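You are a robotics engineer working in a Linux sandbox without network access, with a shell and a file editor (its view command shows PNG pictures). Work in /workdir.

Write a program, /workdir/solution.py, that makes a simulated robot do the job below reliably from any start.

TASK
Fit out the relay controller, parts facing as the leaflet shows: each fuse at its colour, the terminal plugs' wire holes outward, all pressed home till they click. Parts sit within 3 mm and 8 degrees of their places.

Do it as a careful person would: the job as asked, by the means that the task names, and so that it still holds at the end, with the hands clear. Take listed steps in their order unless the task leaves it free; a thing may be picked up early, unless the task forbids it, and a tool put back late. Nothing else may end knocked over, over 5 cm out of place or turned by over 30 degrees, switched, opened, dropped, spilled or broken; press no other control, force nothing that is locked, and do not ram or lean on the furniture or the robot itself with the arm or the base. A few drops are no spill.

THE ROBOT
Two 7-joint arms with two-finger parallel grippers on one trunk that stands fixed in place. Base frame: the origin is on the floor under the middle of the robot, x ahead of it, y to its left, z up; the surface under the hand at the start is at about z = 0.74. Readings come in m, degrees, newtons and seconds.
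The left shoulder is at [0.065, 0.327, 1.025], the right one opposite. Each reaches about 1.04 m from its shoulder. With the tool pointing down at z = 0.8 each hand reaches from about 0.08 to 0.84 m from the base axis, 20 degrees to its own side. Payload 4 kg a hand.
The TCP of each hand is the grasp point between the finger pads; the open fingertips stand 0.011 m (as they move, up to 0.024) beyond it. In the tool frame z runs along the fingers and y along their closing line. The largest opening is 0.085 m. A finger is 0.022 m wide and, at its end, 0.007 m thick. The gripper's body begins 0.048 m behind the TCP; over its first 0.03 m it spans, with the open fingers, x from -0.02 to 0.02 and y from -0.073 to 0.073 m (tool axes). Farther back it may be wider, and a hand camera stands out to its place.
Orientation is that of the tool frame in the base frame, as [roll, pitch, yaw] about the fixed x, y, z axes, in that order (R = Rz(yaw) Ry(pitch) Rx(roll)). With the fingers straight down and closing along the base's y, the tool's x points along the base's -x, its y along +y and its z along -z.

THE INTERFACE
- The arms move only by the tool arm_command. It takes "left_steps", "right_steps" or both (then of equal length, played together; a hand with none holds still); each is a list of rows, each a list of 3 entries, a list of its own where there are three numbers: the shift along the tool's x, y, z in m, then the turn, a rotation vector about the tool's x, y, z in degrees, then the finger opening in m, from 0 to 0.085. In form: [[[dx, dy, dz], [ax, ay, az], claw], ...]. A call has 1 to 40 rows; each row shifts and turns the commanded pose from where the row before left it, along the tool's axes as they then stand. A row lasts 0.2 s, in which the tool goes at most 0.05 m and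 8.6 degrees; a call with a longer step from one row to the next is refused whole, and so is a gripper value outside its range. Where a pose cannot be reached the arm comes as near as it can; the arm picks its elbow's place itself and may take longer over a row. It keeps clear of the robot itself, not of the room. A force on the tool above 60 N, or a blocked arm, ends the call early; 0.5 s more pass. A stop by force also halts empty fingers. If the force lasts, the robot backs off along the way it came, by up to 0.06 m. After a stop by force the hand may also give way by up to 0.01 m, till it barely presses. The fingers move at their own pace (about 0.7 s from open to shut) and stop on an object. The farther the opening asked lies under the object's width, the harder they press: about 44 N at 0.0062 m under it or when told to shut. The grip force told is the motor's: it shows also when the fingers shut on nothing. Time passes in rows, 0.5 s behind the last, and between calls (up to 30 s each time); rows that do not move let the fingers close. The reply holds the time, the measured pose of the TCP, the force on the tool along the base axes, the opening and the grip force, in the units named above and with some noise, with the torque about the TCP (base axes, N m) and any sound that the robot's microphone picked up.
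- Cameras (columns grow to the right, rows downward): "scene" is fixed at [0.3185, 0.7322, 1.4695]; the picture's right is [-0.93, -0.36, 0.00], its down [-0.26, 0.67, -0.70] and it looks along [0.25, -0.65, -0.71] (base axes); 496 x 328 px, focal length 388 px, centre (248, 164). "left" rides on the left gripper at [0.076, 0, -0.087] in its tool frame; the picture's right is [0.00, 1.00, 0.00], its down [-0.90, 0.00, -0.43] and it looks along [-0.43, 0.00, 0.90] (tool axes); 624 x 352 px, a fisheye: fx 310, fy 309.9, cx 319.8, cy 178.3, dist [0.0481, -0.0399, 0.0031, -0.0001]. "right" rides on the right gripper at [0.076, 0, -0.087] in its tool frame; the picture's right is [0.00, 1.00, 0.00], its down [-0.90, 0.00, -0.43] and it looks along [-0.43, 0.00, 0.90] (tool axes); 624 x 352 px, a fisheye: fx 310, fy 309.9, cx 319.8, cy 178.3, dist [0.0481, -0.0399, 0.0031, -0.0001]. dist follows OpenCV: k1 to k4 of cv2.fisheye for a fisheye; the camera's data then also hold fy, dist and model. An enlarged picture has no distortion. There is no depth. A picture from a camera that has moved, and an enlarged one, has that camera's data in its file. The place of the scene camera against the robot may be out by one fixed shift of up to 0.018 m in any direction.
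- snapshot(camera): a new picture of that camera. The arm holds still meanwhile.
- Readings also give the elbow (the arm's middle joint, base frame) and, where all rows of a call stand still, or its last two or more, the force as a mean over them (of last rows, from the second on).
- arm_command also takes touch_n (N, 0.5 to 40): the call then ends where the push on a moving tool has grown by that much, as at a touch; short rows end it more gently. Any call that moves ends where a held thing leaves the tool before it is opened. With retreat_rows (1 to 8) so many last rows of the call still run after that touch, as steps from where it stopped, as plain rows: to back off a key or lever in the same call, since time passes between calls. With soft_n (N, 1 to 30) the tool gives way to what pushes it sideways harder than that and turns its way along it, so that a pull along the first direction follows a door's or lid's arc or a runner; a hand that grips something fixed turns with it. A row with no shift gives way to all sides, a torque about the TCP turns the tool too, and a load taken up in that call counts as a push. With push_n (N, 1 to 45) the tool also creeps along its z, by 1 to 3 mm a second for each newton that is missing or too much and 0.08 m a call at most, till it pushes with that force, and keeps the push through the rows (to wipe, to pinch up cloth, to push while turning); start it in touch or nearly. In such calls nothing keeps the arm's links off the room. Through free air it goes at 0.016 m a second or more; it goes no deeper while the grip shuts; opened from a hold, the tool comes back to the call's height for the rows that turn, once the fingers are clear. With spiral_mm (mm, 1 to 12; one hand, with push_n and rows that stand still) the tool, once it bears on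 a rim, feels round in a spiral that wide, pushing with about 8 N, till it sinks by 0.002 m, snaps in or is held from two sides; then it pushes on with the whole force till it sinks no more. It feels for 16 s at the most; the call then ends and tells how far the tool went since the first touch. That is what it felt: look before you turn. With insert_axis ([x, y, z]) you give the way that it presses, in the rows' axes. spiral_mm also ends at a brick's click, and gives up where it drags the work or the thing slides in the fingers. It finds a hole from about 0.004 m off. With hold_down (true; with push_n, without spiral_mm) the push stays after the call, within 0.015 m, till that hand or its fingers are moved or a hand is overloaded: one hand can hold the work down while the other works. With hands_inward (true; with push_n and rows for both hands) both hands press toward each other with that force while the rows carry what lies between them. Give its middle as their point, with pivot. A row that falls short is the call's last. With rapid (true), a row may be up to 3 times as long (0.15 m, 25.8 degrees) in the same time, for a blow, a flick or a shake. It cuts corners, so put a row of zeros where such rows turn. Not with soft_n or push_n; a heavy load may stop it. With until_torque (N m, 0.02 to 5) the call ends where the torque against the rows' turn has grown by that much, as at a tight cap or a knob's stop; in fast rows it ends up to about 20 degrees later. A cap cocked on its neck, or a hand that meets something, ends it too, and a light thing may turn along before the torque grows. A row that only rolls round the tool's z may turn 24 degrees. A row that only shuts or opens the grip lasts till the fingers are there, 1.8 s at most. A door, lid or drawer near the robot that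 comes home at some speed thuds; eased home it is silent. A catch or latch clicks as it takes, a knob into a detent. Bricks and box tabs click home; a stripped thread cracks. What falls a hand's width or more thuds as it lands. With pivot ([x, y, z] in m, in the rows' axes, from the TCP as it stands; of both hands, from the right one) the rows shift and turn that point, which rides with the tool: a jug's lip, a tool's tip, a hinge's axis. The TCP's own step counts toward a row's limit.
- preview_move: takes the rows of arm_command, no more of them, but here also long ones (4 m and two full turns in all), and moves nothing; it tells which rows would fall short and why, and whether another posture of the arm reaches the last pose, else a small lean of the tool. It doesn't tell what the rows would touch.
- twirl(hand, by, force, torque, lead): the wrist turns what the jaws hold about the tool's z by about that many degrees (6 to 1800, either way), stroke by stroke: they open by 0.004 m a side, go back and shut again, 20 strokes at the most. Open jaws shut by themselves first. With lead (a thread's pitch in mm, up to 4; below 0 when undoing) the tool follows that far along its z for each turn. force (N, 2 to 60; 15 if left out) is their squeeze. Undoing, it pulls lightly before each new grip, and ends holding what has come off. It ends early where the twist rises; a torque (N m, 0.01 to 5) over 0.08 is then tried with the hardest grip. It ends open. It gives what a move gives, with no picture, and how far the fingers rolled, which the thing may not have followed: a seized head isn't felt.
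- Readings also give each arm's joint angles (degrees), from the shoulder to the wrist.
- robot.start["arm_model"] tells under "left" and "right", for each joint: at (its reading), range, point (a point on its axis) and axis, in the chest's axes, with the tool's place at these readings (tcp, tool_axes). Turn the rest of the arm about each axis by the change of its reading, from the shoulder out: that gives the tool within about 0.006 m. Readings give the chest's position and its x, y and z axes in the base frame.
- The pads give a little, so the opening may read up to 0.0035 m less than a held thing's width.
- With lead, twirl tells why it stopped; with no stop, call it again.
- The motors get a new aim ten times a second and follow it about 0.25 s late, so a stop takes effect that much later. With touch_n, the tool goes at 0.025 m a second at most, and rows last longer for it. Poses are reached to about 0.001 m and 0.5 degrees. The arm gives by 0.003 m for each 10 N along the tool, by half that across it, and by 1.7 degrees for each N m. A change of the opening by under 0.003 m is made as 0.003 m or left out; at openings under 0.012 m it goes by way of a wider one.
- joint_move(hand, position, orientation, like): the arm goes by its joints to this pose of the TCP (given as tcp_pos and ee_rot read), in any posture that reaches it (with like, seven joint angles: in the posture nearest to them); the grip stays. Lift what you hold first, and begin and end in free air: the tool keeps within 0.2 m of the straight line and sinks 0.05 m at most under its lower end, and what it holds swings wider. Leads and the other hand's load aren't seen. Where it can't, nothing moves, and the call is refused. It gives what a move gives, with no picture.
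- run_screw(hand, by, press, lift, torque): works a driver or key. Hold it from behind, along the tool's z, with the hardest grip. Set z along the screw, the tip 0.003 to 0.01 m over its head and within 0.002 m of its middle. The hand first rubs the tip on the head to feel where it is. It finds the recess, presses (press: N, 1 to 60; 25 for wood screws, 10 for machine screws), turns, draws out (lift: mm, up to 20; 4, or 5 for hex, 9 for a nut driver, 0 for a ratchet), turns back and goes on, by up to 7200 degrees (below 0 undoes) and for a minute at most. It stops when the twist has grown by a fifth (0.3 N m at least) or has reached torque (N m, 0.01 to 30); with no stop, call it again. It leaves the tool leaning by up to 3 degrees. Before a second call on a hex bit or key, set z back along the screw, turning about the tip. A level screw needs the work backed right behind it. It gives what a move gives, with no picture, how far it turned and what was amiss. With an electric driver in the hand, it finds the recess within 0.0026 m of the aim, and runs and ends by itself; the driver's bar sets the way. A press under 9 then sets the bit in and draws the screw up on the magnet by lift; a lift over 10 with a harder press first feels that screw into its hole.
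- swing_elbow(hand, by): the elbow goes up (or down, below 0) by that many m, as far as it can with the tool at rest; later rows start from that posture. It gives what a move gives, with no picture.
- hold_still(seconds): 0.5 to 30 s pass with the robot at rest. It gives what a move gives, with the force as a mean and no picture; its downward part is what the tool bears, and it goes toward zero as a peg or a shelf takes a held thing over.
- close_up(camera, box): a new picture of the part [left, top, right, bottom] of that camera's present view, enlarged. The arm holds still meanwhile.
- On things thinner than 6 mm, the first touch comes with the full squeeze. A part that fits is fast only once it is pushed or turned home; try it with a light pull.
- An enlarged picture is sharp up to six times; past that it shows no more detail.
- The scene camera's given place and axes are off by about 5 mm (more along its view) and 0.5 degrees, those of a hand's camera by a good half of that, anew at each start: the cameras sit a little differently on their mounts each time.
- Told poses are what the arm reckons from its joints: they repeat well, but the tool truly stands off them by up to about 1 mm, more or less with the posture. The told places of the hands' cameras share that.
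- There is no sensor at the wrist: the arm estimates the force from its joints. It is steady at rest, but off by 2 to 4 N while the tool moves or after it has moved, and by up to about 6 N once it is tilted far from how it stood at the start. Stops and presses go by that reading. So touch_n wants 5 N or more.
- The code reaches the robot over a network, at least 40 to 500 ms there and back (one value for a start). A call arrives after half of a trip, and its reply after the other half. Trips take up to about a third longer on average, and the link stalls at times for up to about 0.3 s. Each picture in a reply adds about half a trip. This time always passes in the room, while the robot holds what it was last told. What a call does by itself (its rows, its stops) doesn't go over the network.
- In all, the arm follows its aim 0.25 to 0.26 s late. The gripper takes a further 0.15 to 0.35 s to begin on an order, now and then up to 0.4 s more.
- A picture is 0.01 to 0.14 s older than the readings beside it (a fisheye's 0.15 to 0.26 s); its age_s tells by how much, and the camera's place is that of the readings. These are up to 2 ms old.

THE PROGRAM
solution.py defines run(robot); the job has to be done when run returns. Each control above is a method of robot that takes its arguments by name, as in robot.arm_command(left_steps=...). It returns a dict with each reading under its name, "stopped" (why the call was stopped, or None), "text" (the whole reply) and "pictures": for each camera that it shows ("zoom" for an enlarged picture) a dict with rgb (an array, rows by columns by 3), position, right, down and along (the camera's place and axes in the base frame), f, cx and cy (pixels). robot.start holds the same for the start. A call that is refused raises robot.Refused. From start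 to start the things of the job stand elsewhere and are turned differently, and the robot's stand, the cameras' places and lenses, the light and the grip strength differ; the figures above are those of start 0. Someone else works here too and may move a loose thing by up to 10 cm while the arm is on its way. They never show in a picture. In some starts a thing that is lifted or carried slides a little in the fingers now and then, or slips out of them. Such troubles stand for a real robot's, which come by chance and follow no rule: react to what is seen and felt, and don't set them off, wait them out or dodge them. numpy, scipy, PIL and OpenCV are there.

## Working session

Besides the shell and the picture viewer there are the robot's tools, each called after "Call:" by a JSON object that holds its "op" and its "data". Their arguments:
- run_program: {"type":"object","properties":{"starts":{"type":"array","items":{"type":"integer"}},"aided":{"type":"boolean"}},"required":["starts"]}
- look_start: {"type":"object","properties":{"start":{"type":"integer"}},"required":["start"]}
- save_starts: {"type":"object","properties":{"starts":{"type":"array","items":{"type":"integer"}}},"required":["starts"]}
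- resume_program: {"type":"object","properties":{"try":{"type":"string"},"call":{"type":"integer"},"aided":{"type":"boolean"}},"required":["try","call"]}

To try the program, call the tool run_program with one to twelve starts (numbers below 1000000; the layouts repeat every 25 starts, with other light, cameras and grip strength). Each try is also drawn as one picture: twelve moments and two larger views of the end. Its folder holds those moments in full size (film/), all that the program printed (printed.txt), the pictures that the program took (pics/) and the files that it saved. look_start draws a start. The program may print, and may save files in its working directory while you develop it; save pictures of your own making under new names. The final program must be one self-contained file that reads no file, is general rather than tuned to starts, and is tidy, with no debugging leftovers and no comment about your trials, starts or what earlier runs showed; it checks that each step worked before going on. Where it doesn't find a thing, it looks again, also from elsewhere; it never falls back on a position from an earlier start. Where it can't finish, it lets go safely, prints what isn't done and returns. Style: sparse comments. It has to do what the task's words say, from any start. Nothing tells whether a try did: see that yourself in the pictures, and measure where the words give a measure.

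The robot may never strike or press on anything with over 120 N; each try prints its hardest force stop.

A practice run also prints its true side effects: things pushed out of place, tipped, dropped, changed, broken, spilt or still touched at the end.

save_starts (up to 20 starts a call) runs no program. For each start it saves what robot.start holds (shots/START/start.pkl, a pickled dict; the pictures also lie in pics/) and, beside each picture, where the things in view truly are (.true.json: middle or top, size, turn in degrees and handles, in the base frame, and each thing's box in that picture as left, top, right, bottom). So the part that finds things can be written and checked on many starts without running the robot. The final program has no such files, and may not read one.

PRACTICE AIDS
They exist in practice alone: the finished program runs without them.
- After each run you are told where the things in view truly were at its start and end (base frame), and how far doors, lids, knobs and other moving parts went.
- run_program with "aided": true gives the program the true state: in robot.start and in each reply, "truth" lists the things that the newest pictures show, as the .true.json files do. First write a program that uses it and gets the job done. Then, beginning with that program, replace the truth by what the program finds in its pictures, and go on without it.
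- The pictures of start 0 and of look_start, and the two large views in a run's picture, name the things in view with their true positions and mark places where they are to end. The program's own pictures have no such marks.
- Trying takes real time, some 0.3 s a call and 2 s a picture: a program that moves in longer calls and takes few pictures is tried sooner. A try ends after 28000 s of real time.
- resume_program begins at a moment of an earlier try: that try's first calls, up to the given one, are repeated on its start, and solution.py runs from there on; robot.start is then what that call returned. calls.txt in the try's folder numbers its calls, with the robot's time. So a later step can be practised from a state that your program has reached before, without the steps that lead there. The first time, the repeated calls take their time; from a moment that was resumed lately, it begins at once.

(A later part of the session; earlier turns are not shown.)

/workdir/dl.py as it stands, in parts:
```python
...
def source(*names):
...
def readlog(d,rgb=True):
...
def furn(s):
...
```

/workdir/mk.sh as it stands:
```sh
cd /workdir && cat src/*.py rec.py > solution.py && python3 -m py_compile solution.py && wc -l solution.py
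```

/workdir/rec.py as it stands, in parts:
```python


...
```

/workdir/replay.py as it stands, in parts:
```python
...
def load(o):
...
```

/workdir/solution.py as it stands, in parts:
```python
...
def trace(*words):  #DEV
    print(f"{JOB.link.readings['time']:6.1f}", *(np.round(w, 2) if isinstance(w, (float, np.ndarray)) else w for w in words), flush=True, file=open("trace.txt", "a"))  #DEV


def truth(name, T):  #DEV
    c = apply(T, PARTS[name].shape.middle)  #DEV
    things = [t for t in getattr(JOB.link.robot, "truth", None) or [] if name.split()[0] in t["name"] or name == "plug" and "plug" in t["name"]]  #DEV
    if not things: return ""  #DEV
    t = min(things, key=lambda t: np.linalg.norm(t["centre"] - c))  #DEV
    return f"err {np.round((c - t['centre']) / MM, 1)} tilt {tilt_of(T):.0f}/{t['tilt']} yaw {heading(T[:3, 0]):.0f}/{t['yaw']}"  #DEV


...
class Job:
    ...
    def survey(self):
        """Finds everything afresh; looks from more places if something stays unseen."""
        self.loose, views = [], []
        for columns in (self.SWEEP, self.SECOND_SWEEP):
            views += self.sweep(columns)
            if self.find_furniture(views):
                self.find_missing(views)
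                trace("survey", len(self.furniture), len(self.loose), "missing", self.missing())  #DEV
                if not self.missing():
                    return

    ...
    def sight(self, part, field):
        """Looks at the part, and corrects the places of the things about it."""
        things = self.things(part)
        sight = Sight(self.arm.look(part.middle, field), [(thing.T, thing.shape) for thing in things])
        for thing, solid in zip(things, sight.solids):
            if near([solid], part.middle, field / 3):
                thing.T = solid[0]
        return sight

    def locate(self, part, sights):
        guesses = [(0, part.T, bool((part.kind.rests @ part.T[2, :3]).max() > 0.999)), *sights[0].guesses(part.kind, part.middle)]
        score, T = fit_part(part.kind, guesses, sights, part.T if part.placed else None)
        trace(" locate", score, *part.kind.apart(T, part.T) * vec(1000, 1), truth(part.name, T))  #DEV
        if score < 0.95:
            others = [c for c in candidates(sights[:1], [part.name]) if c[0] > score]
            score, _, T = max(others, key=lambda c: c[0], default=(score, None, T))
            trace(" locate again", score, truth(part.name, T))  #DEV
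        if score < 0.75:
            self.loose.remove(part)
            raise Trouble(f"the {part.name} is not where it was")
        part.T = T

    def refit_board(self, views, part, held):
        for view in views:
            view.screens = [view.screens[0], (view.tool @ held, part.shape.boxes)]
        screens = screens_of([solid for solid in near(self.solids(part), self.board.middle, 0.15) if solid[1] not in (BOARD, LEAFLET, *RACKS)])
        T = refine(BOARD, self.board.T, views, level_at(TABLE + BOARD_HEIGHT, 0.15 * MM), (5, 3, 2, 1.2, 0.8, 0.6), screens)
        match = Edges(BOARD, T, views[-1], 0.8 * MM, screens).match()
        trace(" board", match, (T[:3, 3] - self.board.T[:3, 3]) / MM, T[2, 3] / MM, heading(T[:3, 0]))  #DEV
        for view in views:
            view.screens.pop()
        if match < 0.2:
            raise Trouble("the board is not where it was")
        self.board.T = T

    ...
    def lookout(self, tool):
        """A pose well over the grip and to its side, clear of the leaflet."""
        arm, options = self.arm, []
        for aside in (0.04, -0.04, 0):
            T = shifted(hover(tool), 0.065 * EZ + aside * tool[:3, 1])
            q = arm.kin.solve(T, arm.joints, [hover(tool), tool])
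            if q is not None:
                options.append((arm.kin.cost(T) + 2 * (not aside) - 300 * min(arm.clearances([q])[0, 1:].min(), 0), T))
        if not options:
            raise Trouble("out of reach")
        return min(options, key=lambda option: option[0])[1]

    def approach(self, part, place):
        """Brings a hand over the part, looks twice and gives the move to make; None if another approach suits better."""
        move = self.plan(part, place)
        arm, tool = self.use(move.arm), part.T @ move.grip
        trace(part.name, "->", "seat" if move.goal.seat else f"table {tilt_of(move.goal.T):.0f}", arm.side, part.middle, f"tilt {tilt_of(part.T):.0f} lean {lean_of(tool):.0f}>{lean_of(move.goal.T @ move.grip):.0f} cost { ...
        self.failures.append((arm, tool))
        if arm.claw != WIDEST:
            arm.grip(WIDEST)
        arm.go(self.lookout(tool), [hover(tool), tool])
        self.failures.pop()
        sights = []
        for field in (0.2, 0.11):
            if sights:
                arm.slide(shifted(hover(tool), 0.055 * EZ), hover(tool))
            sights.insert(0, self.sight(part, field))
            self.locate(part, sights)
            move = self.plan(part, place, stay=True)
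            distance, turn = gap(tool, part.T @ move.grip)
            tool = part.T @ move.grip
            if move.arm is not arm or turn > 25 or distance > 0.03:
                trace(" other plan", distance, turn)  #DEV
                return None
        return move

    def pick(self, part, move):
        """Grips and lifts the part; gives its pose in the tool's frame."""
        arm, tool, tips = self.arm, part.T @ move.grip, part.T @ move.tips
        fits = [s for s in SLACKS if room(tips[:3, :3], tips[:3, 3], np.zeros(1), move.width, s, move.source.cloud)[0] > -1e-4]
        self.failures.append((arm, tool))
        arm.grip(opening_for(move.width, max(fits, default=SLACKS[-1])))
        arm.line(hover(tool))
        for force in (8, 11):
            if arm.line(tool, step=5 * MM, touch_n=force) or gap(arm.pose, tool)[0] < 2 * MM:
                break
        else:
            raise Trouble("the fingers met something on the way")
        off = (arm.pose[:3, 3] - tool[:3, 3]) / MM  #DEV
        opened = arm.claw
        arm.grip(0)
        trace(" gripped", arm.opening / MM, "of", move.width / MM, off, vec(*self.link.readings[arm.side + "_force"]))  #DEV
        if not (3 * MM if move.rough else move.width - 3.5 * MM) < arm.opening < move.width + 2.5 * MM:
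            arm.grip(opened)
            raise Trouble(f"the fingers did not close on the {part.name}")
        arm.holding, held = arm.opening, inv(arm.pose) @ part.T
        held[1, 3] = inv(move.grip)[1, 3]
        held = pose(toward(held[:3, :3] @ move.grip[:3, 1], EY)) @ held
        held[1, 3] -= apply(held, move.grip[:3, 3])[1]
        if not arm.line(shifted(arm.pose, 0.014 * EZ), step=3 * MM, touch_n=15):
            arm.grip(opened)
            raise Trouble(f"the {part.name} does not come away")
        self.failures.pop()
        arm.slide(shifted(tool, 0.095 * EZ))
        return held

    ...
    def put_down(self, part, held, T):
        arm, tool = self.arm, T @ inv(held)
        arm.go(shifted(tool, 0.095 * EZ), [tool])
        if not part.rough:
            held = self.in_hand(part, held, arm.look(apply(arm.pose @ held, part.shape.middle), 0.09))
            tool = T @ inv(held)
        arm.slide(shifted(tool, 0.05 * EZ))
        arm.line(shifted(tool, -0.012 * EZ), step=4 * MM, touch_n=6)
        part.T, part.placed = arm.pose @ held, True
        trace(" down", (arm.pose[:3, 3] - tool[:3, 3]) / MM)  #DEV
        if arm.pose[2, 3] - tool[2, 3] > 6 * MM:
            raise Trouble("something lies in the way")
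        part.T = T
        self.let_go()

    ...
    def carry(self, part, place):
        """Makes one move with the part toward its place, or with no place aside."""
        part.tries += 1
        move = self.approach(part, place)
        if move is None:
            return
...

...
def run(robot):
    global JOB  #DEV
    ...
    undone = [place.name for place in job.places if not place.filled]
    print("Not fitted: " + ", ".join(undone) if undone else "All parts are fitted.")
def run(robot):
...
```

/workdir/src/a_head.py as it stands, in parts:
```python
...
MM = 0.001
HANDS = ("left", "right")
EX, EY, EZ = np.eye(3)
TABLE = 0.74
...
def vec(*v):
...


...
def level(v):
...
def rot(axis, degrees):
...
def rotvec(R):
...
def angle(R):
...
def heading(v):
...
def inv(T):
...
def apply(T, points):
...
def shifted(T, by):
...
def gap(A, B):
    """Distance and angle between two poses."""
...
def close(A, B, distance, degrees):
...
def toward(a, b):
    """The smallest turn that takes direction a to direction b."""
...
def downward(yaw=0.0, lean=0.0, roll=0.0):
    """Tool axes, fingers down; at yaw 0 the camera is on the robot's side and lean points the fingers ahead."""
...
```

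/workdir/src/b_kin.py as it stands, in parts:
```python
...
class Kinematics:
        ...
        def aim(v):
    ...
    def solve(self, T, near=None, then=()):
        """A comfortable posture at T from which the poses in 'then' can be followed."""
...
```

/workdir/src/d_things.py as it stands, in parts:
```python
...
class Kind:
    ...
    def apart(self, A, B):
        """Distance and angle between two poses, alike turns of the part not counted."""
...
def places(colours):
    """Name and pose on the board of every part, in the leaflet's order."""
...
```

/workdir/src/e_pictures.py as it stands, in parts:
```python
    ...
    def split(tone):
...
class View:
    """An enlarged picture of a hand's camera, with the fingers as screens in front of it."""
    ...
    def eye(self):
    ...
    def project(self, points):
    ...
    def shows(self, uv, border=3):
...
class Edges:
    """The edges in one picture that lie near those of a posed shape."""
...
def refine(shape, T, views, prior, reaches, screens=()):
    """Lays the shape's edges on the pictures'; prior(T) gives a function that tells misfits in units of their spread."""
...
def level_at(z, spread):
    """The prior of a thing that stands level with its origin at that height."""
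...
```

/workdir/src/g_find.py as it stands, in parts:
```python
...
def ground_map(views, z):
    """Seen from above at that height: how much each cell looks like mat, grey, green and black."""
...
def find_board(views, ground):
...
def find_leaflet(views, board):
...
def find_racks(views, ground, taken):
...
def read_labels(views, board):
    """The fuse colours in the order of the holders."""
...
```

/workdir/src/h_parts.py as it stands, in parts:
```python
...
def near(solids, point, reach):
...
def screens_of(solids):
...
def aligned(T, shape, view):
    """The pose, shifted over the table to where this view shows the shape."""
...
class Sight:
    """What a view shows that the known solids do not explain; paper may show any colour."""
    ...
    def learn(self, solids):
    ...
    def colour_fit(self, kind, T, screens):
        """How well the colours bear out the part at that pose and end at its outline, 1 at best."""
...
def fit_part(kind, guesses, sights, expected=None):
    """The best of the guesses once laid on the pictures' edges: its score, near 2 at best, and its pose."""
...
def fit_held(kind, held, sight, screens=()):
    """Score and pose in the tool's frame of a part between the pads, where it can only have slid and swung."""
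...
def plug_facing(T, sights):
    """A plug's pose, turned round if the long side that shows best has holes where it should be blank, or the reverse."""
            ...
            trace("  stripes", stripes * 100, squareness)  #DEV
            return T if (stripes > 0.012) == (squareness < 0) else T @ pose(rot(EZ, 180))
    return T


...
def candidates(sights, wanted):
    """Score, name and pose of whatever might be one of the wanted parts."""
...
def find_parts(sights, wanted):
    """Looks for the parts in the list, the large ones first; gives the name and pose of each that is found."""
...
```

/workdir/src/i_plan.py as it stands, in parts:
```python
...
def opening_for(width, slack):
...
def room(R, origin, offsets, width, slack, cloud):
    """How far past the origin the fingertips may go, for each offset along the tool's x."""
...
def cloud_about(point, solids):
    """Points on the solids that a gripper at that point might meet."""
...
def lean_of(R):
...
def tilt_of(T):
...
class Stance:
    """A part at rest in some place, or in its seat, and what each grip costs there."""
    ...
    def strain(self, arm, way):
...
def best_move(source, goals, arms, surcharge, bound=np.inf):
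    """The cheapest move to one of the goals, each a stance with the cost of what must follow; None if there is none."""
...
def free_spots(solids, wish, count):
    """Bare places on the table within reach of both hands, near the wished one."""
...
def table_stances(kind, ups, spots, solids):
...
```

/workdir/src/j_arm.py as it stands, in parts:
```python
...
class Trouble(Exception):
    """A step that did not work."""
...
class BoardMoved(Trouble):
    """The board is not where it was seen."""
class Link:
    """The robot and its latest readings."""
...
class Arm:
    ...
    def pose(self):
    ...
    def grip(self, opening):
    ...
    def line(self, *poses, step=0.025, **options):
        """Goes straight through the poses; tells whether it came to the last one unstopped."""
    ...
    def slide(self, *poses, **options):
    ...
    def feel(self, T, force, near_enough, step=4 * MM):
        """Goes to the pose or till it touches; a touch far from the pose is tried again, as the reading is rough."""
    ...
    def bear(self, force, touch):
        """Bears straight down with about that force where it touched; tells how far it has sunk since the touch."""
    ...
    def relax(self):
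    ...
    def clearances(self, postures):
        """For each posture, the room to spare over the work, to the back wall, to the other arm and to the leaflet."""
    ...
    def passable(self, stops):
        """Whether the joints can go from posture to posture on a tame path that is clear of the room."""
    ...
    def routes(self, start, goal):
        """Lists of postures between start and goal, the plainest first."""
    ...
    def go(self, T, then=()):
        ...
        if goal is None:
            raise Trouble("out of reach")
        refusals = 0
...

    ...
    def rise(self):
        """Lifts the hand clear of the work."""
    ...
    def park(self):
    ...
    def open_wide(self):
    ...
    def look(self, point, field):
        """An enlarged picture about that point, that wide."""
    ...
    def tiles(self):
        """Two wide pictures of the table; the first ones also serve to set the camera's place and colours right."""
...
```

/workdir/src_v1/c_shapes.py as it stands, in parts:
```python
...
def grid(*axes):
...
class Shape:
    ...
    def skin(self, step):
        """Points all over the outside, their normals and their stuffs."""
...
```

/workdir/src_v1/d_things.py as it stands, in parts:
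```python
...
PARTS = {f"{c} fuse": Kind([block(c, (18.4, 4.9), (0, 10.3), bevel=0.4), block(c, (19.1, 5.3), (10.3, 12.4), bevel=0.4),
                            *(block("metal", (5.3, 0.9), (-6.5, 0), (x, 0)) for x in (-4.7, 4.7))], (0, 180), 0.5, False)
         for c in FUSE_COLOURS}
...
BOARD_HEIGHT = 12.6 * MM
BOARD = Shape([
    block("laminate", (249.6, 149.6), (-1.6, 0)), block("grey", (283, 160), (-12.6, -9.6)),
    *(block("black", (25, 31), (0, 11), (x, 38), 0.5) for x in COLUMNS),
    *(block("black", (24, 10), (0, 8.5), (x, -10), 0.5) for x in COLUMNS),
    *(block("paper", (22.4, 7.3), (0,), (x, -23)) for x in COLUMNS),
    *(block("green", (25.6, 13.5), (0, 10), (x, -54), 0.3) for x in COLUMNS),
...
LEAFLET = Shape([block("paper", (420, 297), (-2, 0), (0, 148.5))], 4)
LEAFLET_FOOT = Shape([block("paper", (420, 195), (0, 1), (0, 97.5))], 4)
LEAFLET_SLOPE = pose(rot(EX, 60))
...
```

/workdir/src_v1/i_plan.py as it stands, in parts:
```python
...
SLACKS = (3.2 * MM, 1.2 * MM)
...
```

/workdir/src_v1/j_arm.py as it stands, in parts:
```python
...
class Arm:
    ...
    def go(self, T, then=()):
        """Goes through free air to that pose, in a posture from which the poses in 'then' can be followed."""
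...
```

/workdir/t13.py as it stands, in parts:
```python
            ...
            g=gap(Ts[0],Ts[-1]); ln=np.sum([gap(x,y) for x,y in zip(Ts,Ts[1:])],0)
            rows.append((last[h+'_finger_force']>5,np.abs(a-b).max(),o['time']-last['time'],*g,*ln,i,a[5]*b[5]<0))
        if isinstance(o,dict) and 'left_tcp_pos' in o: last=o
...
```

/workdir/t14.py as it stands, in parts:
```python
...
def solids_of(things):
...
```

```bash
cd /workdir && cat > src/k_job.py <<'EOF'


# ---------------------------------------------------------------- the job

def trace(*words):  #DEV
    print(f"{JOB.link.readings['time']:6.1f}", *(np.round(w, 2) if isinstance(w, (float, np.ndarray)) else w for w in words), flush=True, file=open("trace.txt", "a"))  #DEV
def truth(name, T):  #DEV
    c = apply(T, PARTS[name].shape.middle)  #DEV
    things = [t for t in getattr(JOB.link.robot, "truth", None) or [] if all(w in t["name"] for w in name.split()) and "holder" not in t["name"]]  #DEV
    if not things: return ""  #DEV
    t = min(things, key=lambda t: np.linalg.norm(t["centre"] - c))  #DEV
    return f"err {np.round((c - t['centre']) / MM, 1)} tilt {tilt_of(T):.0f}/{t['tilt']} yaw {heading(T[:3, 0]):.0f}/{t['yaw']}"  #DEV
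class Thing:
    """A part or a piece of furniture; a part may have been placed by a hand, or started into a socket."""

    def __init__(self, name, T, shape=None):
        self.name, self.T, self.kind = name, T, PARTS.get(name)
        self.shape = shape or self.kind.shape
        self.placed, self.started, self.tries = False, None, 0

    @property
    def middle(self):
        return apply(self.T, self.shape.middle)


class Place:
    def __init__(self, name, T):
        self.name, self.T, self.filled = name, T, False


def hover(tool):
    return shifted(tool, 0.03 * EZ - 0.04 * tool[:3, 2])


class Job:
    # Hand, y, and the stops along x with the hand's lean.
    SWEEP = (("left", 0.25, ((0.36, 0), (0.55, 0), (0.69, 15))), ("right", -0.44, ((0.36, 0), (0.55, 0), (0.69, 15))),
             ("right", -0.08, ((0.69, 15), (0.55, 0), (0.36, 0))))
    SECOND_SWEEP = (("right", -0.26, ((0.3, 0), (0.45, 0), (0.62, 0), (0.7, 25))), ("right", -0.55, ((0.7, 25), (0.47, 0))),
                    ("left", 0.48, ((0.33, 0), (0.52, 0), (0.7, 25))), ("left", 0.1, ((0.7, 25), (0.62, 0), (0.45, 0), (0.3, 0))))

    def __init__(self, robot):
        self.link = Link(robot)
        self.arms = [Arm(self.link, side) for side in HANDS]
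        self.arms[0].other, self.arms[1].other = self.arms[::-1]
        self.arm = self.arms[0]
        self.board, self.furniture, self.loose, self.places = None, [], [], []
        self.failures = []

    def things(self, *but):
        fitted = [Thing(place.name, self.board.T @ place.T) for place in self.places if place.filled]
        return [thing for thing in self.furniture + fitted + self.loose if thing not in but]

    def solids(self, *but):
        return [(thing.T, thing.shape) for thing in self.things(*but)]

    def missing(self):
        names = [place.name for place in self.places if not place.filled]
        for part in self.loose:
            names.remove(part.name)
        return names

    def use(self, arm):
        arm.other.park()
        self.arm = arm
        return arm

    # ------------------------------------------------------------ looking

    def look_down(self, side, x, y, lean):
        arm = self.use(self.arms[HANDS.index(side)])
        arm.open_wide()
        arm.go(pose(downward(0, lean), (x, y, TABLE + 0.26)))

    def overlook(self, x, y):
        side = self.arm.side if y * self.arm.kin.side > -0.1 else self.arm.other.side
        self.look_down(side, np.clip(x, 0.3, 0.69), y, np.clip((x - 0.6) * 150, 0, 25))

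    def sweep(self, columns):
        views = []
        for side, y, stops in columns:
            for x, lean in stops:
                with suppress(Trouble):
                    self.look_down(side, x, y, lean)
                    views += self.arm.tiles()
        return views

    def find_furniture(self, views):
        ground = ground_map(views, TABLE + BOARD_HEIGHT)
        board = find_board(views, ground)
        if board is None:
            return False
        foot = find_leaflet(views, board)
        taken = [(board, BOARD), *([] if foot is None else [(foot, LEAFLET_FOOT)])]
        self.board = Thing("board", board, BOARD)
        self.furniture = [self.board, *(Thing("rack", *rack) for rack in find_racks(views, ground, taken))]
        if foot is not None:
            self.furniture.append(Thing("leaflet", foot @ LEAFLET_SLOPE, LEAFLET))
            for arm in self.arms:
                arm.leaflet = KDTree(apply(foot @ LEAFLET_SLOPE, LEAFLET.skin(8 * MM)[0]))
        self.places = self.places or [Place(*place) for place in places(read_labels(views, board))]
        return True

    def update(self, views):
        """Forgets the loose parts that the views show to be gone, and looks for the missing ones."""
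        sights = [Sight(view, self.solids(*self.loose)) for view in views]
        for part in list(self.loose):
            screens = screens_of(near(self.solids(part), part.middle, 0.06))
            fits = [sight.colour_fit(part.kind, aligned(part.T, part.shape, sight.view), screens)
                    for sight in sights if sight.view.shows(sight.view.project(part.middle), 40)]
            if max(fits, default=0) < -0.15:
                trace("gone", part.name, part.middle, max(fits))  #DEV
                self.loose.remove(part)
        for sight in sights:
            sight.learn([(part.T, part.shape) for part in self.loose])
        found = find_parts(sights, self.missing())
        for name, T in found: trace("   found", name, apply(T, PARTS[name].shape.middle), truth(name, T))  #DEV
        self.loose += [Thing(name, T) for name, T in found]

    def survey(self):
        """Finds everything afresh; looks from more places if something stays unseen."""
        self.loose, views = [], []
        for columns in (self.SWEEP, self.SECOND_SWEEP):
            views += self.sweep(columns)
            if self.find_furniture(views):
                self.update(views)
                trace("SURVEY", len(self.furniture), len(self.loose), "missing", self.missing())  #DEV
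                if not self.missing():
                    return

    def search(self, points, bearable):
        """Looks about the points, then everywhere, till no more than that many parts are missing."""
        for x, y, _ in points:
            for ahead in (0.02, -0.08):
                with suppress(Trouble):
                    self.overlook(x + ahead, y)
                    self.update(self.arm.tiles())
                trace("search", self.missing())  #DEV
                if len(self.missing()) <= bearable:
                    return
        self.survey()

    def sight(self, part, field):
        """Looks at the part, and corrects the places of the things about it."""
        things = self.things(part)
        sight = Sight(self.arm.look(part.middle, field), [(thing.T, thing.shape) for thing in things])
        for thing, solid in zip(things, sight.solids):
            if near([solid], part.middle, field / 3):
                thing.T = solid[0]
        return sight

    def locate(self, part, sights):
        kind = part.kind
        guesses = [(0, part.T, bool((kind.rests @ part.T[2, :3]).max() > 0.999)), *sights[0].guesses(kind, part.middle)]
        score, T = fit_part(kind, guesses, sights, part.T if part.placed else None)
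        trace(" locate", score, *kind.apart(T, part.T) * vec(1000, 1), truth(part.name, T))  #DEV
        if score < 0.95:
            others = [(s, P) for s, _, P in candidates(sights[:1], [part.name]) if s > max(score, 0.9)]
            score, T = max(others, key=lambda other: other[0], default=(score, T))
            trace(" locate again", score, truth(part.name, T))  #DEV
        if score < 0.75:
            self.loose.remove(part)
            raise Trouble(f"the {part.name} is not where it was")
        T = min((T @ S for S in kind.turns), key=lambda P: gap(P, part.T)[1])
        part.T = plug_facing(T, sights) if kind.keyed else T

    def shown_on_board(self, part):
        """Whether a look shows the part standing where it should on the board."""
        on_board = inv(self.board.T) @ part.T
        sight = self.sight(part, 0.1)
        part.T = self.board.T @ on_board
        screens = screens_of(near(sight.solids, part.middle, 0.06))
        colours, edges = sight.colour_fit(part.kind, part.T, screens), Edges(part.shape, part.T, sight.view, 1.5 * MM, screens)
        trace(" shown", colours, edges.match(), edges.weight.mean() if len(edges.weight) else 0, truth(part.name, part.T))  #DEV
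        return colours > -0.35

    def refit_board(self, views, part):
        """Corrects the board's pose by views over the held part, the widest first."""
        for view in views:
            view.screens.append((view.tool @ self.arm.held, part.shape.boxes))
        parts = [(thing.T, thing.shape) for thing in self.things(part, *self.furniture)]
        screens = screens_of(near(parts, self.board.middle, 0.15))
        T = refine(BOARD, self.board.T, views, level_at(TABLE + BOARD_HEIGHT, 0.05 * MM), (5, 3, 2, 1.2, 0.8, 0.6), screens)
        match = Edges(BOARD, T, views[0], 0.8 * MM, screens).match()
        trace(" board", match, (T[:3, 3] - self.board.T[:3, 3]) / MM, T[2, 3] / MM, heading(T[:3, 0]))  #DEV
        for view in views:
            view.screens.pop()
        if match < 0.2:
            raise BoardMoved("the board is not where it was")
        self.board.T = T

    def check_hold(self, part, view):
        """Corrects the held part's pose by the view; tells how far it was off."""
        before = self.arm.held
        score, held = fit_held(part.kind, before, Sight(view, self.solids(part)))
        trace(" held", score, (apply(held, part.shape.middle) - apply(before, part.shape.middle)) / MM, np.degrees(rotvec(held[:3, :3] @ before[:3, :3].T))[1], truth(part.name, view.tool @ held))  #DEV
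        if score < 0.4:
            raise Trouble(f"the {part.name} does not sit right in the fingers")
        self.arm.held = held
        return part.kind.apart(held, before)[0]

    # ------------------------------------------------------------ picking and putting down

    def surcharge(self, part, stay):
        """What a hand in some direction costs extra: for a change of hand or of approach, and for having failed there."""
        present = self.arm.pose[:3, :3]

        def extra(arm, R):
            cost = 0.5 * (arm is not self.arm) + stay * 4 * (arm is not self.arm or angle(R.T @ present) > 16)
            return cost + sum(3 for who, T in self.failures if who is arm and angle(R.T @ T[:3, :3]) < 25
                              and np.linalg.norm(T[:3, 3] - part.middle) < 0.05)
        return extra

    def plan(self, part, place, stay=False):
        home = place and self.board.T @ place.T
        return plan(part.kind, part.T, home, self.solids(part), self.arms, self.surcharge(part, stay))

    def lookout(self, tool):
        """A pose well over the grip and to its side, clear of the leaflet."""
        arm, options = self.arm, []
        for up, aside, cost in ((0.065, 0.04, 0), (0.065, -0.04, 0), (0.065, 0, 2), (0.025, 0, 6)):
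            T = shifted(hover(tool), up * EZ + aside * tool[:3, 1])
            if (q := arm.kin.solve(T, arm.joints, [hover(tool), tool])) is not None:
                options.append((cost + arm.kin.cost(T) - 300 * min(arm.clearances(q[None])[0, 1:].min(), 0), T))
        if not options:
            raise Trouble("out of reach")
        return min(options, key=lambda option: option[0])[1]

    def approach(self, part, place):
        """Brings a hand over the part, looks twice and gives the move to make; None if this approach does not suit."""
        move = self.plan(part, place)
        if move is None:
            trace(part.name, "NO WAY", part.middle, f"tilt {tilt_of(part.T):.0f}")  #DEV
            part.tries += 1
            self.overlook(part.middle[0] - 0.02 * (part.tries % 5), part.middle[1])
            self.locate(part, [self.sight(part, 0.14)])
            return None
        arm, tool = self.use(move.arm), part.T @ move.grip
        trace(part.name, "->", "seat" if move.goal.seat else f"table {tilt_of(move.goal.T):.0f}", arm.side, part.middle, f"tilt {tilt_of(part.T):.0f} lean {lean_of(tool):.0f}>{lean_of(move.goal.T @ move.grip):.0f} w {move.width / MM:.0f} cost {move.cost:.1f}")  #DEV
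        self.failures.append((arm, tool))
        arm.open_wide()
        arm.go(lookout := self.lookout(tool), [hover(tool), tool])
        self.failures.pop()
        sights = []
        for field in (0.2, 0.11):
            if sights:
                arm.slide(shifted(hover(tool), max(lookout[2, 3] - hover(tool)[2, 3] - 0.01, 0) * EZ), hover(tool))
            sights.insert(0, self.sight(part, field))
            self.locate(part, sights)
            move = self.plan(part, place, stay=True)
            if move is None or move.arm is not arm or not close(tool, part.T @ move.grip, 0.03, 25):
                trace(" other plan", move and gap(tool, part.T @ move.grip))  #DEV
                return None
            tool = part.T @ move.grip
        return move

    def grasp(self, part, move):
        """Comes down from the hover and shuts the fingers on the part; gives the opening they had."""
        arm, tool, tips = self.arm, part.T @ move.grip, part.T @ move.tips
        fits = [s for s in SLACKS if room(tips[:3, :3], tips[:3, 3], np.zeros(1), move.width, s, move.source.cloud)[0] > -1e-4]
        opening = opening_for(move.width, max(fits, default=SLACKS[-1]))
        self.failures.append((arm, tool))
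        arm.grip(opening)
        arm.line(hover(tool))
        if not arm.feel(tool, 8, 2 * MM, 5 * MM):
            trace(" short", (arm.pose[:3, 3] - tool[:3, 3]) / MM)  #DEV
            raise Trouble("the fingers met something on the way")
        arm.grip(0)
        trace(" gripped", arm.opening / MM, "of", move.width / MM, (arm.pose[:3, 3] - tool[:3, 3]) / MM, vec(*self.link.readings[arm.side + "_force"]), self.link.readings[arm.side + "_finger_force"])  #DEV
        if not (3 * MM if move.rough else max(move.width - 3.5 * MM, 3 * MM)) < arm.opening < move.width + 2.5 * MM:
            arm.grip(opening)
            raise Trouble(f"the fingers did not close on the {part.name}")
        self.failures.pop()
        held = inv(arm.pose) @ part.T
        held = pose(toward(held[:3, :3] @ move.grip[:3, 1], EY)) @ held
        held[1, 3] -= apply(held, move.grip[:3, 3])[1]
        arm.held = held

    def comes_away(self):
        arm = self.arm
        return arm.feel(shifted(arm.pose, 0.014 * EZ), 12, 3 * MM, 3 * MM)

    def let_go(self):
        arm = self.arm
        arm.relax()
        arm.grip(arm.opening + 6 * MM)
        arm.line(hover(arm.pose), step=0.012)

    def pick(self, part, move):
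        self.grasp(part, move)
        tool = self.arm.pose
        if not self.comes_away():
            self.arm.line(tool, step=3 * MM)
            self.let_go()
            self.failures.append((self.arm, tool))
            raise Trouble(f"the {part.name} does not come away")
        self.arm.slide(shifted(tool, 0.095 * EZ))

    def put_down(self, part, T, known):
        """Lowers the part by touch to that pose; 'known' tells whether the pads have fixed how it sits in them."""
        arm = self.arm
        arm.go(shifted(T @ inv(arm.held), 0.095 * EZ), [T @ inv(arm.held)])
        if known:
            self.check_hold(part, arm.look(apply(arm.pose @ arm.held, part.shape.middle), 0.09))
        tool = T @ inv(arm.held)
        arm.slide(shifted(tool, 0.05 * EZ))
        arm.feel(shifted(tool, -0.012 * EZ), 6, 0.0135)
        trace(" down", (arm.pose[:3, 3] - tool[:3, 3]) / MM)  #DEV
        if arm.pose[2, 3] - tool[2, 3] > (6 if known else 15) * MM:
            raise Trouble("something lies in the way")
        part.T, part.placed = T, known
        self.let_go()

    def set_aside(self, part):
        """Puts the held part on a bare spot, the same way up; at worst, down where it is."""
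        arm, solids = self.arm, self.solids(part)
        now = arm.pose @ arm.held
        poses = [stance.T for stance in table_stances(part.kind, [now[2, :3]], free_spots(solids, now[:3, 3], 3), solids)]
        for T in sorted(poses, key=lambda T: arm.strain(T @ inv(arm.held)) + gap(T, now)[1] / 90)[:6]:
            if arm.held is not None:
                with suppress(Trouble):
                    arm.rise()
                    self.put_down(part, T, False)
                    return
        if arm.held is not None:
            arm.feel(shifted(arm.pose, -0.3 * EZ), 7, 0)
            self.let_go()
        self.loose.remove(part)

    # ------------------------------------------------------------ fitting

    def feel_in(self, aim, doubt, weak):
        """Pecks about the aim on the socket's rim till the tenon sinks; gives the pose of that touch."""
        arm, clicks, across = self.arm, self.link.clicks, level(aim[:3, 1])
        steps = grid(np.arange(-24, 25), np.arange(-14, 15)) * 0.25 * MM
        spots = steps @ np.array([np.cross(across, EZ), across])
        belief = (1 + ((steps / (doubt, 0.7 * MM)) ** 2).sum(-1) / 4) ** -3
        rims, way_up = [], []
        for _ in range(14):
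            spot = spots.reshape(-1, 3)[ndimage.uniform_filter(belief, 7).argmax()]
            arm.slide(*way_up, shifted(aim, spot + (max(rims, default=MM) + 2.5 * MM) * EZ), step=0.01)
            arm.line(shifted(aim, spot - 0.015 * EZ), step=1.5 * MM, touch_n=6)
            touch = arm.pose
            first = arm.bear(5, touch)
            sunk_more = arm.bear(11 if weak else 13, touch) - first
            off = arm.pose[:3, 3] - aim[:3, 3]
            trace("  peck", off @ np.array([np.cross(across, EZ), across, EZ]).T / MM, first / MM, sunk_more / MM)  #DEV
            lower = not weak and off[2] < min(rims, default=-1.5 * MM) - 2 * MM
            if sunk_more > 0.5 * MM or lower or self.link.clicks > clicks:
                return shifted(touch, -first * EZ)
            belief *= 1 - 0.85 * np.exp(-(np.linalg.norm((spots - off)[..., :2], axis=-1) / MM) ** 4)
            rims.append(off[2])
            way_up = [shifted(arm.pose, 2.5 * MM * EZ)]
        raise Trouble("the part does not enter its socket")

    def insert(self, part, move, place):
        """Sets the held part into its socket, and pushes it home if the hold is firm enough."""
        arm, entry, clicks = self.arm, part.kind.entry, self.link.clicks
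        on_board = inv(self.board.T) @ move.goal.T

        def tool(height):
            return shifted(self.board.T @ on_board @ inv(arm.held), height * EZ)
        arm.go(tool(0.08), [tool(0)])
        views, slid = [], 0
        for up, field in ((0.035, 0.18), (0.005, 0.12)):
            if views:
                arm.slide(tool(0.05), tool(entry + 0.012))
            views.append(arm.look(apply(self.board.T, on_board[:3, 3] + up * EZ), field))
            slid += self.check_hold(part, views[-1])
            self.refit_board(views, part)
        touch = self.feel_in(tool(entry), min(0.8 * MM + slid / 4, 2 * MM), move.weak)
        if move.weak:
            sunk = [arm.bear(12.5, touch) for _ in range(2)][-1]
            if self.link.clicks == clicks:
                if sunk < 1.2 * MM:
                    raise Trouble(f"the {part.name} does not sink")
                arm.relax()
                self.check_hold(part, arm.look(apply(arm.pose @ arm.held, part.shape.middle), 0.09)) if 0 else None  #DEV
                arm.look(apply(arm.pose @ arm.held, part.shape.middle), 0.09)  #DEV
                trace(" started", sunk / MM, truth(part.name, arm.pose @ arm.held))  #DEV
                part.T, part.started = shifted(self.board.T @ on_board, 4 * MM * EZ), place
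                self.let_go()
                return
        self.push_home(part, place, self.board.T @ on_board, touch, clicks)

    def press(self, part, place):
        """Takes a part that stands in its socket anew, squarely, and pushes it home."""
        part.started, clicks = None, self.link.clicks
        cloud = cloud_about(part.middle, self.solids(part))
        on_board = inv(self.board.T) @ shifted(part.T, -4 * MM * EZ)
        seat = Stance(part.kind, self.board.T @ on_board, cloud, True)
        move = best_move(Stance(part.kind, part.T, cloud, True), [(seat, 0)], self.arms, self.surcharge(part, False))
        if move is None:
            raise Trouble(f"no way to press the {part.name}")
        arm, tool = self.use(move.arm), part.T @ move.grip
        trace(part.name, "press", arm.side, f"lean {lean_of(tool):.0f} w {move.width / MM:.0f} cost {move.cost:.1f}")  #DEV
        arm.open_wide()
        arm.go(shifted(hover(tool), 0.03 * EZ), [tool])
        arm.slide(hover(tool))
        if not self.shown_on_board(part):
            raise Trouble(f"the {part.name} does not stand in its socket")
        self.grasp(part, move)
        self.push_home(part, place, self.board.T @ on_board, arm.pose, clicks)

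    def push_home(self, part, place, home, touch, clicks):
        """Pushes till the click; a part that does not click and is not fast is drawn out again."""
        arm = self.arm

        def height():
            return (arm.pose @ arm.held)[2, 3] - home[2, 3]
        for force in (20, 25, 30, 36):
            if self.link.clicks == clicks and height() > -4 * MM:
                arm.bear(force, touch)
        arm.relax()
        trace(" PUSHED", self.link.clicks - clicks, height() / MM)  #DEV
        if self.link.clicks == clicks:
            stand = arm.pose
            if self.comes_away():
                raise Trouble(f"the {part.name} does not click")
            arm.line(stand, step=3 * MM)
            if height() > 2 * MM:
                part.T, part.started = shifted(home, 4 * MM * EZ), place
                self.let_go()
                return
        part.T = home
        self.let_go()
        if not self.shown_on_board(part):
            raise Trouble(f"the {part.name} does not show in its socket")
        trace(" HOME", part.name)  #DEV
        place.filled = True
        self.loose.remove(part)

    # ------------------------------------------------------------ the whole

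    def carry(self, part, place):
        """Makes one move with the part toward its place, or with no place aside."""
        if part.started:
            self.press(part, place)
        elif move := self.approach(part, place):
            self.pick(part, move)
            if move.goal.seat:
                self.insert(part, move, place)
            else:
                self.put_down(part, move.goal.T, not move.rough)

    def attempt(self, part, place):
        part.tries += 1
        missing, origin = len(self.missing()), part.middle
        try:
            self.carry(part, place)
            self.arm.rise()
            return
        except (Trouble, ValueError) as trouble:
            trace("TROUBLE", type(trouble).__name__, trouble)  #DEV
            if isinstance(trouble, ValueError): import traceback; trace(traceback.format_exc())  #DEV
            cause, scene = type(trouble), self.arm.pose[:3, 3]
        with suppress(Trouble):
            if cause is Slipped:
                self.loose.remove(part)
            elif self.arm.held is not None:
                self.set_aside(part)
            self.arm.rise()
        if cause is BoardMoved:
            self.survey()
        else:
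            self.search([part.middle] if part in self.loose else [scene, origin], missing)

    def astray(self, part):
        return not part.started and near([(self.board.T, BOARD)], part.middle, 0.01) and part.middle[2] > TABLE + BOARD_HEIGHT

    def fill(self, place):
        for _ in range(9):
            mine = [part for part in self.loose if part.name == place.name and part.started in (None, place) and part.tries < 8]
            if place.filled or not mine:
                return
            part = min(mine, key=lambda p: (not p.started, p.tries // 4, not p.placed, -round(p.T[2, 2]), p.middle[0]))
            strays = [other for other in self.loose if other is not part and self.astray(other) and other.tries < 4]
            self.attempt(*((strays[0], None) if strays and not part.started else (part, place)))

    def undone(self):
        return [place.name for place in self.places if not place.filled] if self.places else ["all parts (no board found)"]

    def work(self):
        for _ in range(3):
            self.survey()
            for place in self.places:
                self.fill(place)
            if not self.undone():
                return

    def withdraw(self):
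        with suppress(Trouble):
            if self.arm.held is not None:
                self.arm.feel(shifted(self.arm.pose, -0.3 * EZ), 7, 0)
                self.let_go()
        for arm in (self.arm, self.arm.other):
            with suppress(Trouble):
                arm.park()


def run(robot):
    global JOB  #DEV
    job = Job(robot)
    JOB = job  #DEV
    try:
        job.work()
    finally:
        job.withdraw()
        print("Not fitted: " + ", ".join(job.undone()) if job.undone() else "All parts are fitted.")
EOF
bash mk.sh && cat > t17.py <<'EOF'
exec(open('/workdir/t14.py').read().split("if __name__")[0])
def trace(*w): print('    ',*[np.round(x,2) if isinstance(x,(float,np.ndarray)) else x for x in w])
def mkview(vd):
    p=dict(vd['pic']); p['rgb']=cv2.imread(p['file'])[:,:,::-1].copy()
    b=vd['screens'][0][1]
    v=View(p,vd['shift'],vd['gain'],vd['tool'],2*b[0,0,1]); v.truth=vd['truth']; return v
if __name__=='__main__':
  for run in ('013_start1','013_start3'):
    F=pickle.load(open(f'runs/{run}/fits.pkl','rb'))
    for f in F:
        if f['name']!='plug' or f['what']!='locate' or 'new' not in f: continue
        S=[Sight(mkview(v),solids_of(f['things'])) for v in f['views'][:1]]
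        print(run,f['t'],end=''); T=plug_facing(f['new'],S); print('flip' if gap(T,f['new'])[1]>90 else '',end='')
EOF
python3 t17.py
```

```text
2029 solution.py
013_start1 577.5013_start1 581.5013_start1 639.0013_start1 882.6013_start1 886.7013_start1 1155.0013_start1 1159.1013_start1 1433.3       stripes 3.26 0.32
flip013_start1 1437.4       stripes 6.32 -0.4
013_start1 1501.7       stripes 0.01 0.88
013_start1 1505.7       stripes 0.01 0.82
013_start1 1567.3       stripes 0.04 0.96
013_start1 1571.5       stripes 0.01 0.95
013_start1 1825.1       stripes 0.01 0.93
013_start1 1829.2       stripes 0.04 0.89
013_start1 1871.3       stripes 0.01 0.6
013_start1 1899.9       stripes 0.0 0.93
013_start1 1903.9       stripes 0.01 0.89
013_start3 682.8013_start3 686.0013_start3 724.5       stripes 0.01 0.96
013_start3 727.9       stripes 0.02 0.94
013_start3 766.5013_start3 769.9013_start3 810.5       stripes 0.01 0.85
013_start3 813.8       stripes 0.03 0.77
013_start3 859.7013_start3 862.9013_start3 925.1       stripes 0.02 0.91
013_start3 928.4       stripes 0.01 0.91
```

```bash
cd /workdir && sed -i 's/stripes > 0.012/stripes > 0.007/' src/h_parts.py && sed -i '/if 0 else None  #DEV/d' src/k_job.py && bash mk.sh && cat > t18.py <<'EOF'
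# offline route test
exec(open('/workdir/dl.py').read())
def trace(*w): pass
L=readlog('runs/013_start3',False); st=L[0][2]
for c in ('left','right'): st['pictures'][c]['rgb']=np.zeros((352,624,3),np.uint8)
class R: start=st; Refused=KeyError
link=Link(R); arms=[Arm(link,s) for s in HANDS]; arms[0].other,arms[1].other=arms[::-1]
rng=np.random.default_rng(1); N=0; stats=[]
lf=furn(28)[-1][0]
for a in arms: a.leaflet=KDTree(apply(lf,LEAFLET.skin(8*MM)[0]))
for arm in arms:
    link.readings=dict(st); link.readings[arm.other.side+'_joint angles']=arm.other.kin.solve(arm.other.rest); arm.held=np.eye(4)
    def rnd(near=None):
        while True:
            T=pose(rot(EZ,rng.uniform(0,360))@downward(0,rng.uniform(-50,50)),(rng.uniform(.35,.72),arm.kin.side*rng.uniform(-.15,.3),0.87))
            if arm.strain(shifted(T,-.09*EZ))<2.5 and (q:=arm.kin.solve(T,near)) is not None: return q
    for i in range(60):
        a=rnd(); b=rnd(a); t=time.time(); n=0; got=None
        for vias in arm.routes(a,b):
            n+=1
            if not any(q is None for q in vias) and arm.passable([a,*vias,b]): got=len(vias); break
        stats.append((n,got,time.time()-t,a[5]*b[5]<0))
        if got is None: print(a,b)
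print(len(stats),'fail',sum(s[1] is None for s in stats),'direct',sum(s[1]==0 for s in stats),'rand',sum(s[0]>13 for s in stats),'cross',sum(s[3] for s in stats),'tmax',max(s[2] for s in stats),np.mean([s[2] for s in stats]))
EOF
python3 t18.py
```

```text
2028 solution.py
120 fail 0 direct 95 rand 2 cross 5 tmax 0.0485081672668457 0.002760078509648641
```

Call:
{"op": "run_program", "data": {"starts": [1,3,6,10], "aided": true}}

```text
start 1: the program ran to its end; ended at 2908 s after 1420 calls; force stops 0; side effects: none; picture: runs/021_start1/film.png
truly, at the start (base frame, m): red fuse middle [0.541, 0.221, 0.742], turned -61.0 degrees; blue fuse middle [0.514, 0.329, 0.742], turned 7.0 degrees; yellow fuse middle [0.606, 0.118, 0.742], turned 153.0 degrees; green fuse middle [0.609, 0.193, 0.742], turned 172.0 degrees; green terminal plug middle [0.399, 0.286, 0.746], turned -70.0 degrees; green terminal plug middle [0.409, 0.152, 0.756], turned -118.0 degrees; green terminal plug middle [0.386, 0.11, 0.756], turned -118.0 degrees; green terminal plug middle [0.524, 0.108, 0.746], turned -11.0 degrees; blue display module middle [0.731, -0.344, 0.749], turned -171.0 degrees; purple control module middle [0.66, -0.26, 0.749], turned 73.0 degrees; red radio module middle [0.444, -0.123, 0.754], turned 7.0 degrees; white knob middle [0.497, -0.351, 0.748], turned 83.0 degrees; orange relay middle [0.715, 0.35, 0.75], turned -128.0 degrees; orange relay middle [0.823, 0.224, 0.75], turned -1.0 degrees; orange relay middle [0.737, 0.24, 0.75], turned -145.0 degrees; orange relay middle [0.66, 0.044, 0.751], turned 20.0 degrees
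truly, at the end (base frame, m): red fuse middle [0.55, 0.028, 0.764], turned 90.0 degrees; blue fuse middle [0.55, -0.013, 0.764], turned 90.0 degrees; yellow fuse middle [0.55, -0.054, 0.764], turned 90.0 degrees; green fuse middle [0.524, -0.104, 0.755], turned -50.0 degrees; green terminal plug middle [0.506, -0.054, 0.766], turned -90.0 degrees; green terminal plug middle [0.506, -0.013, 0.766], turned -91.0 degrees; green terminal plug middle [0.506, -0.095, 0.766], turned -90.0 degrees; green terminal plug middle [0.524, 0.108, 0.746], turned -11.0 degrees; blue display module middle [0.606, -0.156, 0.764], turned -90.0 degrees; purple control module middle [0.558, -0.156, 0.764], turned -90.0 degrees; red radio module middle [0.51, -0.138, 0.769], turned -90.0 degrees; white knob middle [0.51, -0.178, 0.77], turned 107.0 degrees; orange relay middle [0.598, -0.014, 0.775], turned -90.0 degrees; orange relay middle [0.598, -0.096, 0.775], turned -90.0 degrees; orange relay middle [0.598, -0.055, 0.775], turned -90.0 degrees; orange relay middle [0.598, 0.027, 0.775], turned -90.0 degrees
Not fitted: green fuse, plug

start 3: the program ran to its end; ended at 2161 s after 1212 calls; force stops 0; side effects: none; picture: runs/021_start3/film.png
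truly, at the start (base frame, m): red fuse middle [0.58, 0.231, 0.754], turned -90.0 degrees; blue fuse middle [0.739, 0.298, 0.742], turned -110.0 degrees; yellow fuse middle [0.625, 0.161, 0.742], turned -65.0 degrees; green fuse middle [0.555, 0.168, 0.742], turned -165.0 degrees; green terminal plug middle [0.437, 0.276, 0.746], turned -138.0 degrees; green terminal plug middle [0.505, 0.279, 0.756], turned -90.0 degrees; green terminal plug middle [0.539, 0.226, 0.746], turned -68.0 degrees; green terminal plug middle [0.418, 0.087, 0.746], turned 103.0 degrees; blue display module middle [0.527, -0.246, 0.749], turned -65.0 degrees; purple control module middle [0.655, -0.448, 0.749], turned -90.0 degrees; red radio module middle [0.715, -0.109, 0.754], turned -138.0 degrees; white knob middle [0.731, -0.018, 0.748], turned -155.0 degrees; orange relay middle [0.624, 0.327, 0.75], turned 77.0 degrees; orange relay middle [0.793, 0.257, 0.75], turned -67.0 degrees; orange relay middle [0.709, 0.112, 0.75], turned -106.0 degrees; orange relay middle [0.794, 0.175, 0.75], turned 40.0 degrees
truly, at the end (base frame, m): red fuse middle [0.55, 0.078, 0.764], turned -90.0 degrees; blue fuse middle [0.55, 0.037, 0.764], turned 90.0 degrees; yellow fuse middle [0.4, -0.14, 0.742], turned 90.0 degrees; green fuse middle [0.55, -0.045, 0.764], turned 90.0 degrees; green terminal plug middle [0.506, -0.004, 0.766], turned -90.0 degrees; green terminal plug middle [0.506, 0.078, 0.766], turned -90.0 degrees; green terminal plug middle [0.506, -0.045, 0.766], turned -90.0 degrees; green terminal plug middle [0.506, 0.037, 0.766], turned -90.0 degrees; blue display module middle [0.606, -0.106, 0.764], turned -90.0 degrees; purple control module middle [0.558, -0.106,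 0.764], turned -90.0 degrees; red radio module middle [0.51, -0.088, 0.769], turned -90.0 degrees; white knob middle [0.51, -0.128, 0.77], turned -104.0 degrees; orange relay middle [0.598, 0.078, 0.775], turned 90.0 degrees; orange relay middle [0.598, -0.004, 0.775], turned -90.0 degrees; orange relay middle [0.598, 0.037, 0.775], turned -90.0 degrees; orange relay middle [0.598, -0.045, 0.775], turned 90.0 degrees
Not fitted: yellow fuse

start 6: the program ran to its end; ended at 2681 s after 1489 calls; force stops 0; side effects: none; picture: runs/021_start6/film.png
truly, at the start (base frame, m): red fuse middle [0.68, 0.081, 0.754], turned -90.0 degrees; blue fuse middle [0.643, 0.15, 0.742], turned 164.0 degrees; yellow fuse middle [0.566, 0.048, 0.742], turned -179.0 degrees; green fuse middle [0.717, 0.15, 0.742], turned -40.0 degrees; green terminal plug middle [0.589, 0.267, 0.746], turned 123.0 degrees; green terminal plug middle [0.513, 0.171, 0.746], turned -112.0 degrees; green terminal plug middle [0.575, 0.098, 0.746], turned 91.0 degrees; green terminal plug middle [0.439, -0.044, 0.746], turned 108.0 degrees; blue display module middle [0.567, -0.125, 0.749], turned 68.0 degrees; purple control module middle [0.762, -0.3, 0.749], turned -143.0 degrees; red radio module middle [0.53, -0.481, 0.754], turned -113.0 degrees; white knob middle [0.779, -0.521, 0.748], turned 64.0 degrees; orange relay middle [0.755, 0.268, 0.75], turned -35.0 degrees; orange relay middle [0.857, 0.113, 0.75], turned -51.0 degrees; orange relay middle [0.765, 0.081, 0.765], turned -90.0 degrees; orange relay middle [0.726, 0.056, 0.75], turned 84.0 degrees
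truly, at the end (base frame, m): red fuse middle [0.65, -0.072, 0.764], turned -90.0 degrees; blue fuse middle [0.625, -0.112, 0.755], turned -93.0 degrees; yellow fuse middle [0.633, -0.154, 0.755], turned 88.0 degrees; green fuse middle [0.65, -0.195, 0.764], turned 90.0 degrees; green terminal plug middle [0.606, -0.195, 0.766], turned -90.0 degrees; green terminal plug middle [0.606, -0.113, 0.766], turned -90.0 degrees; green terminal plug middle [0.606, -0.154, 0.766], turned -90.0 degrees; green terminal plug middle [0.606, -0.072, 0.766], turned -90.0 degrees; blue display module middle [0.706, -0.256, 0.764], turned -90.0 degrees; purple control module middle [0.658, -0.256, 0.764], turned -90.0 degrees; red radio module middle [0.61, -0.238, 0.769], turned -90.0 degrees; white knob middle [0.61, -0.278, 0.77], turned -167.0 degrees; orange relay middle [0.698, -0.154, 0.775], turned -90.0 degrees; orange relay middle [0.697, -0.195, 0.775], turned -90.0 degrees; orange relay middle [0.698, -0.072, 0.775], turned -90.0 degrees; orange relay middle [0.698, -0.113, 0.775], turned -90.0 degrees
Not fitted: blue fuse, yellow fuse

start 10: the program ran to its end; ended at 2284 s after 1198 calls; force stops 0; side effects: none; picture: runs/021_start10/film.png
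truly, at the start (base frame, m): red fuse middle [0.628, 0.152, 0.742], turned -142.0 degrees; blue fuse middle [0.58, 0.277, 0.754], turned -90.0 degrees; yellow fuse middle [0.438, 0.026, 0.742], turned 167.0 degrees; green fuse middle [0.58, 0.229, 0.754], turned -90.0 degrees; green terminal plug middle [0.617, 0.343, 0.746], turned -148.0 degrees; green terminal plug middle [0.444, 0.287, 0.746], turned -26.0 degrees; green terminal plug middle [0.383, 0.077, 0.746], turned -85.0 degrees; green terminal plug middle [0.454, 0.098, 0.746], turned 149.0 degrees; blue display module middle [0.431, -0.341, 0.749], turned 129.0 degrees; purple control module middle [0.641, -0.02, 0.754], turned -168.0 degrees; red radio module middle [0.635, -0.45, 0.754], turned 76.0 degrees; white knob middle [0.418, -0.113, 0.748], turned 139.0 degrees; orange relay middle [0.777, 0.308, 0.75], turned 113.0 degrees; orange relay middle [0.665, 0.229, 0.765], turned -90.0 degrees; orange relay middle [0.77, 0.176, 0.75], turned 4.0 degrees; orange relay middle [0.713, 0.133, 0.75], turned -108.0 degrees
truly, at the end (base frame, m): red fuse middle [0.64, 0.098, 0.742], turned -155.0 degrees; blue fuse middle [0.55, -0.013, 0.764], turned -90.0 degrees; yellow fuse middle [0.55, -0.054, 0.764], turned 90.0 degrees; green fuse middle [0.55, -0.095, 0.764], turned -90.0 degrees; green terminal plug middle [0.506, -0.054, 0.766], turned -90.0 degrees; green terminal plug middle [0.506, -0.013, 0.766], turned -89.0 degrees; green terminal plug middle [0.506, 0.028, 0.766], turned -90.0 degrees; green terminal plug middle [0.506, -0.095, 0.766], turned -90.0 degrees; blue display module middle [0.606, -0.156, 0.764], turned -90.0 degrees; purple control module middle [0.641, -0.02,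 0.754], turned -167.0 degrees; red radio module middle [0.51, -0.138, 0.769], turned -90.0 degrees; white knob middle [0.51, -0.178, 0.77], turned 165.0 degrees; orange relay middle [0.598, -0.094, 0.775], turned 90.0 degrees; orange relay middle [0.598, 0.028, 0.775], turned -90.0 degrees; orange relay middle [0.598, -0.054, 0.775], turned -90.0 degrees; orange relay middle [0.598, -0.013, 0.775], turned -90.0 degrees
Not fitted: red fuse, control module
```

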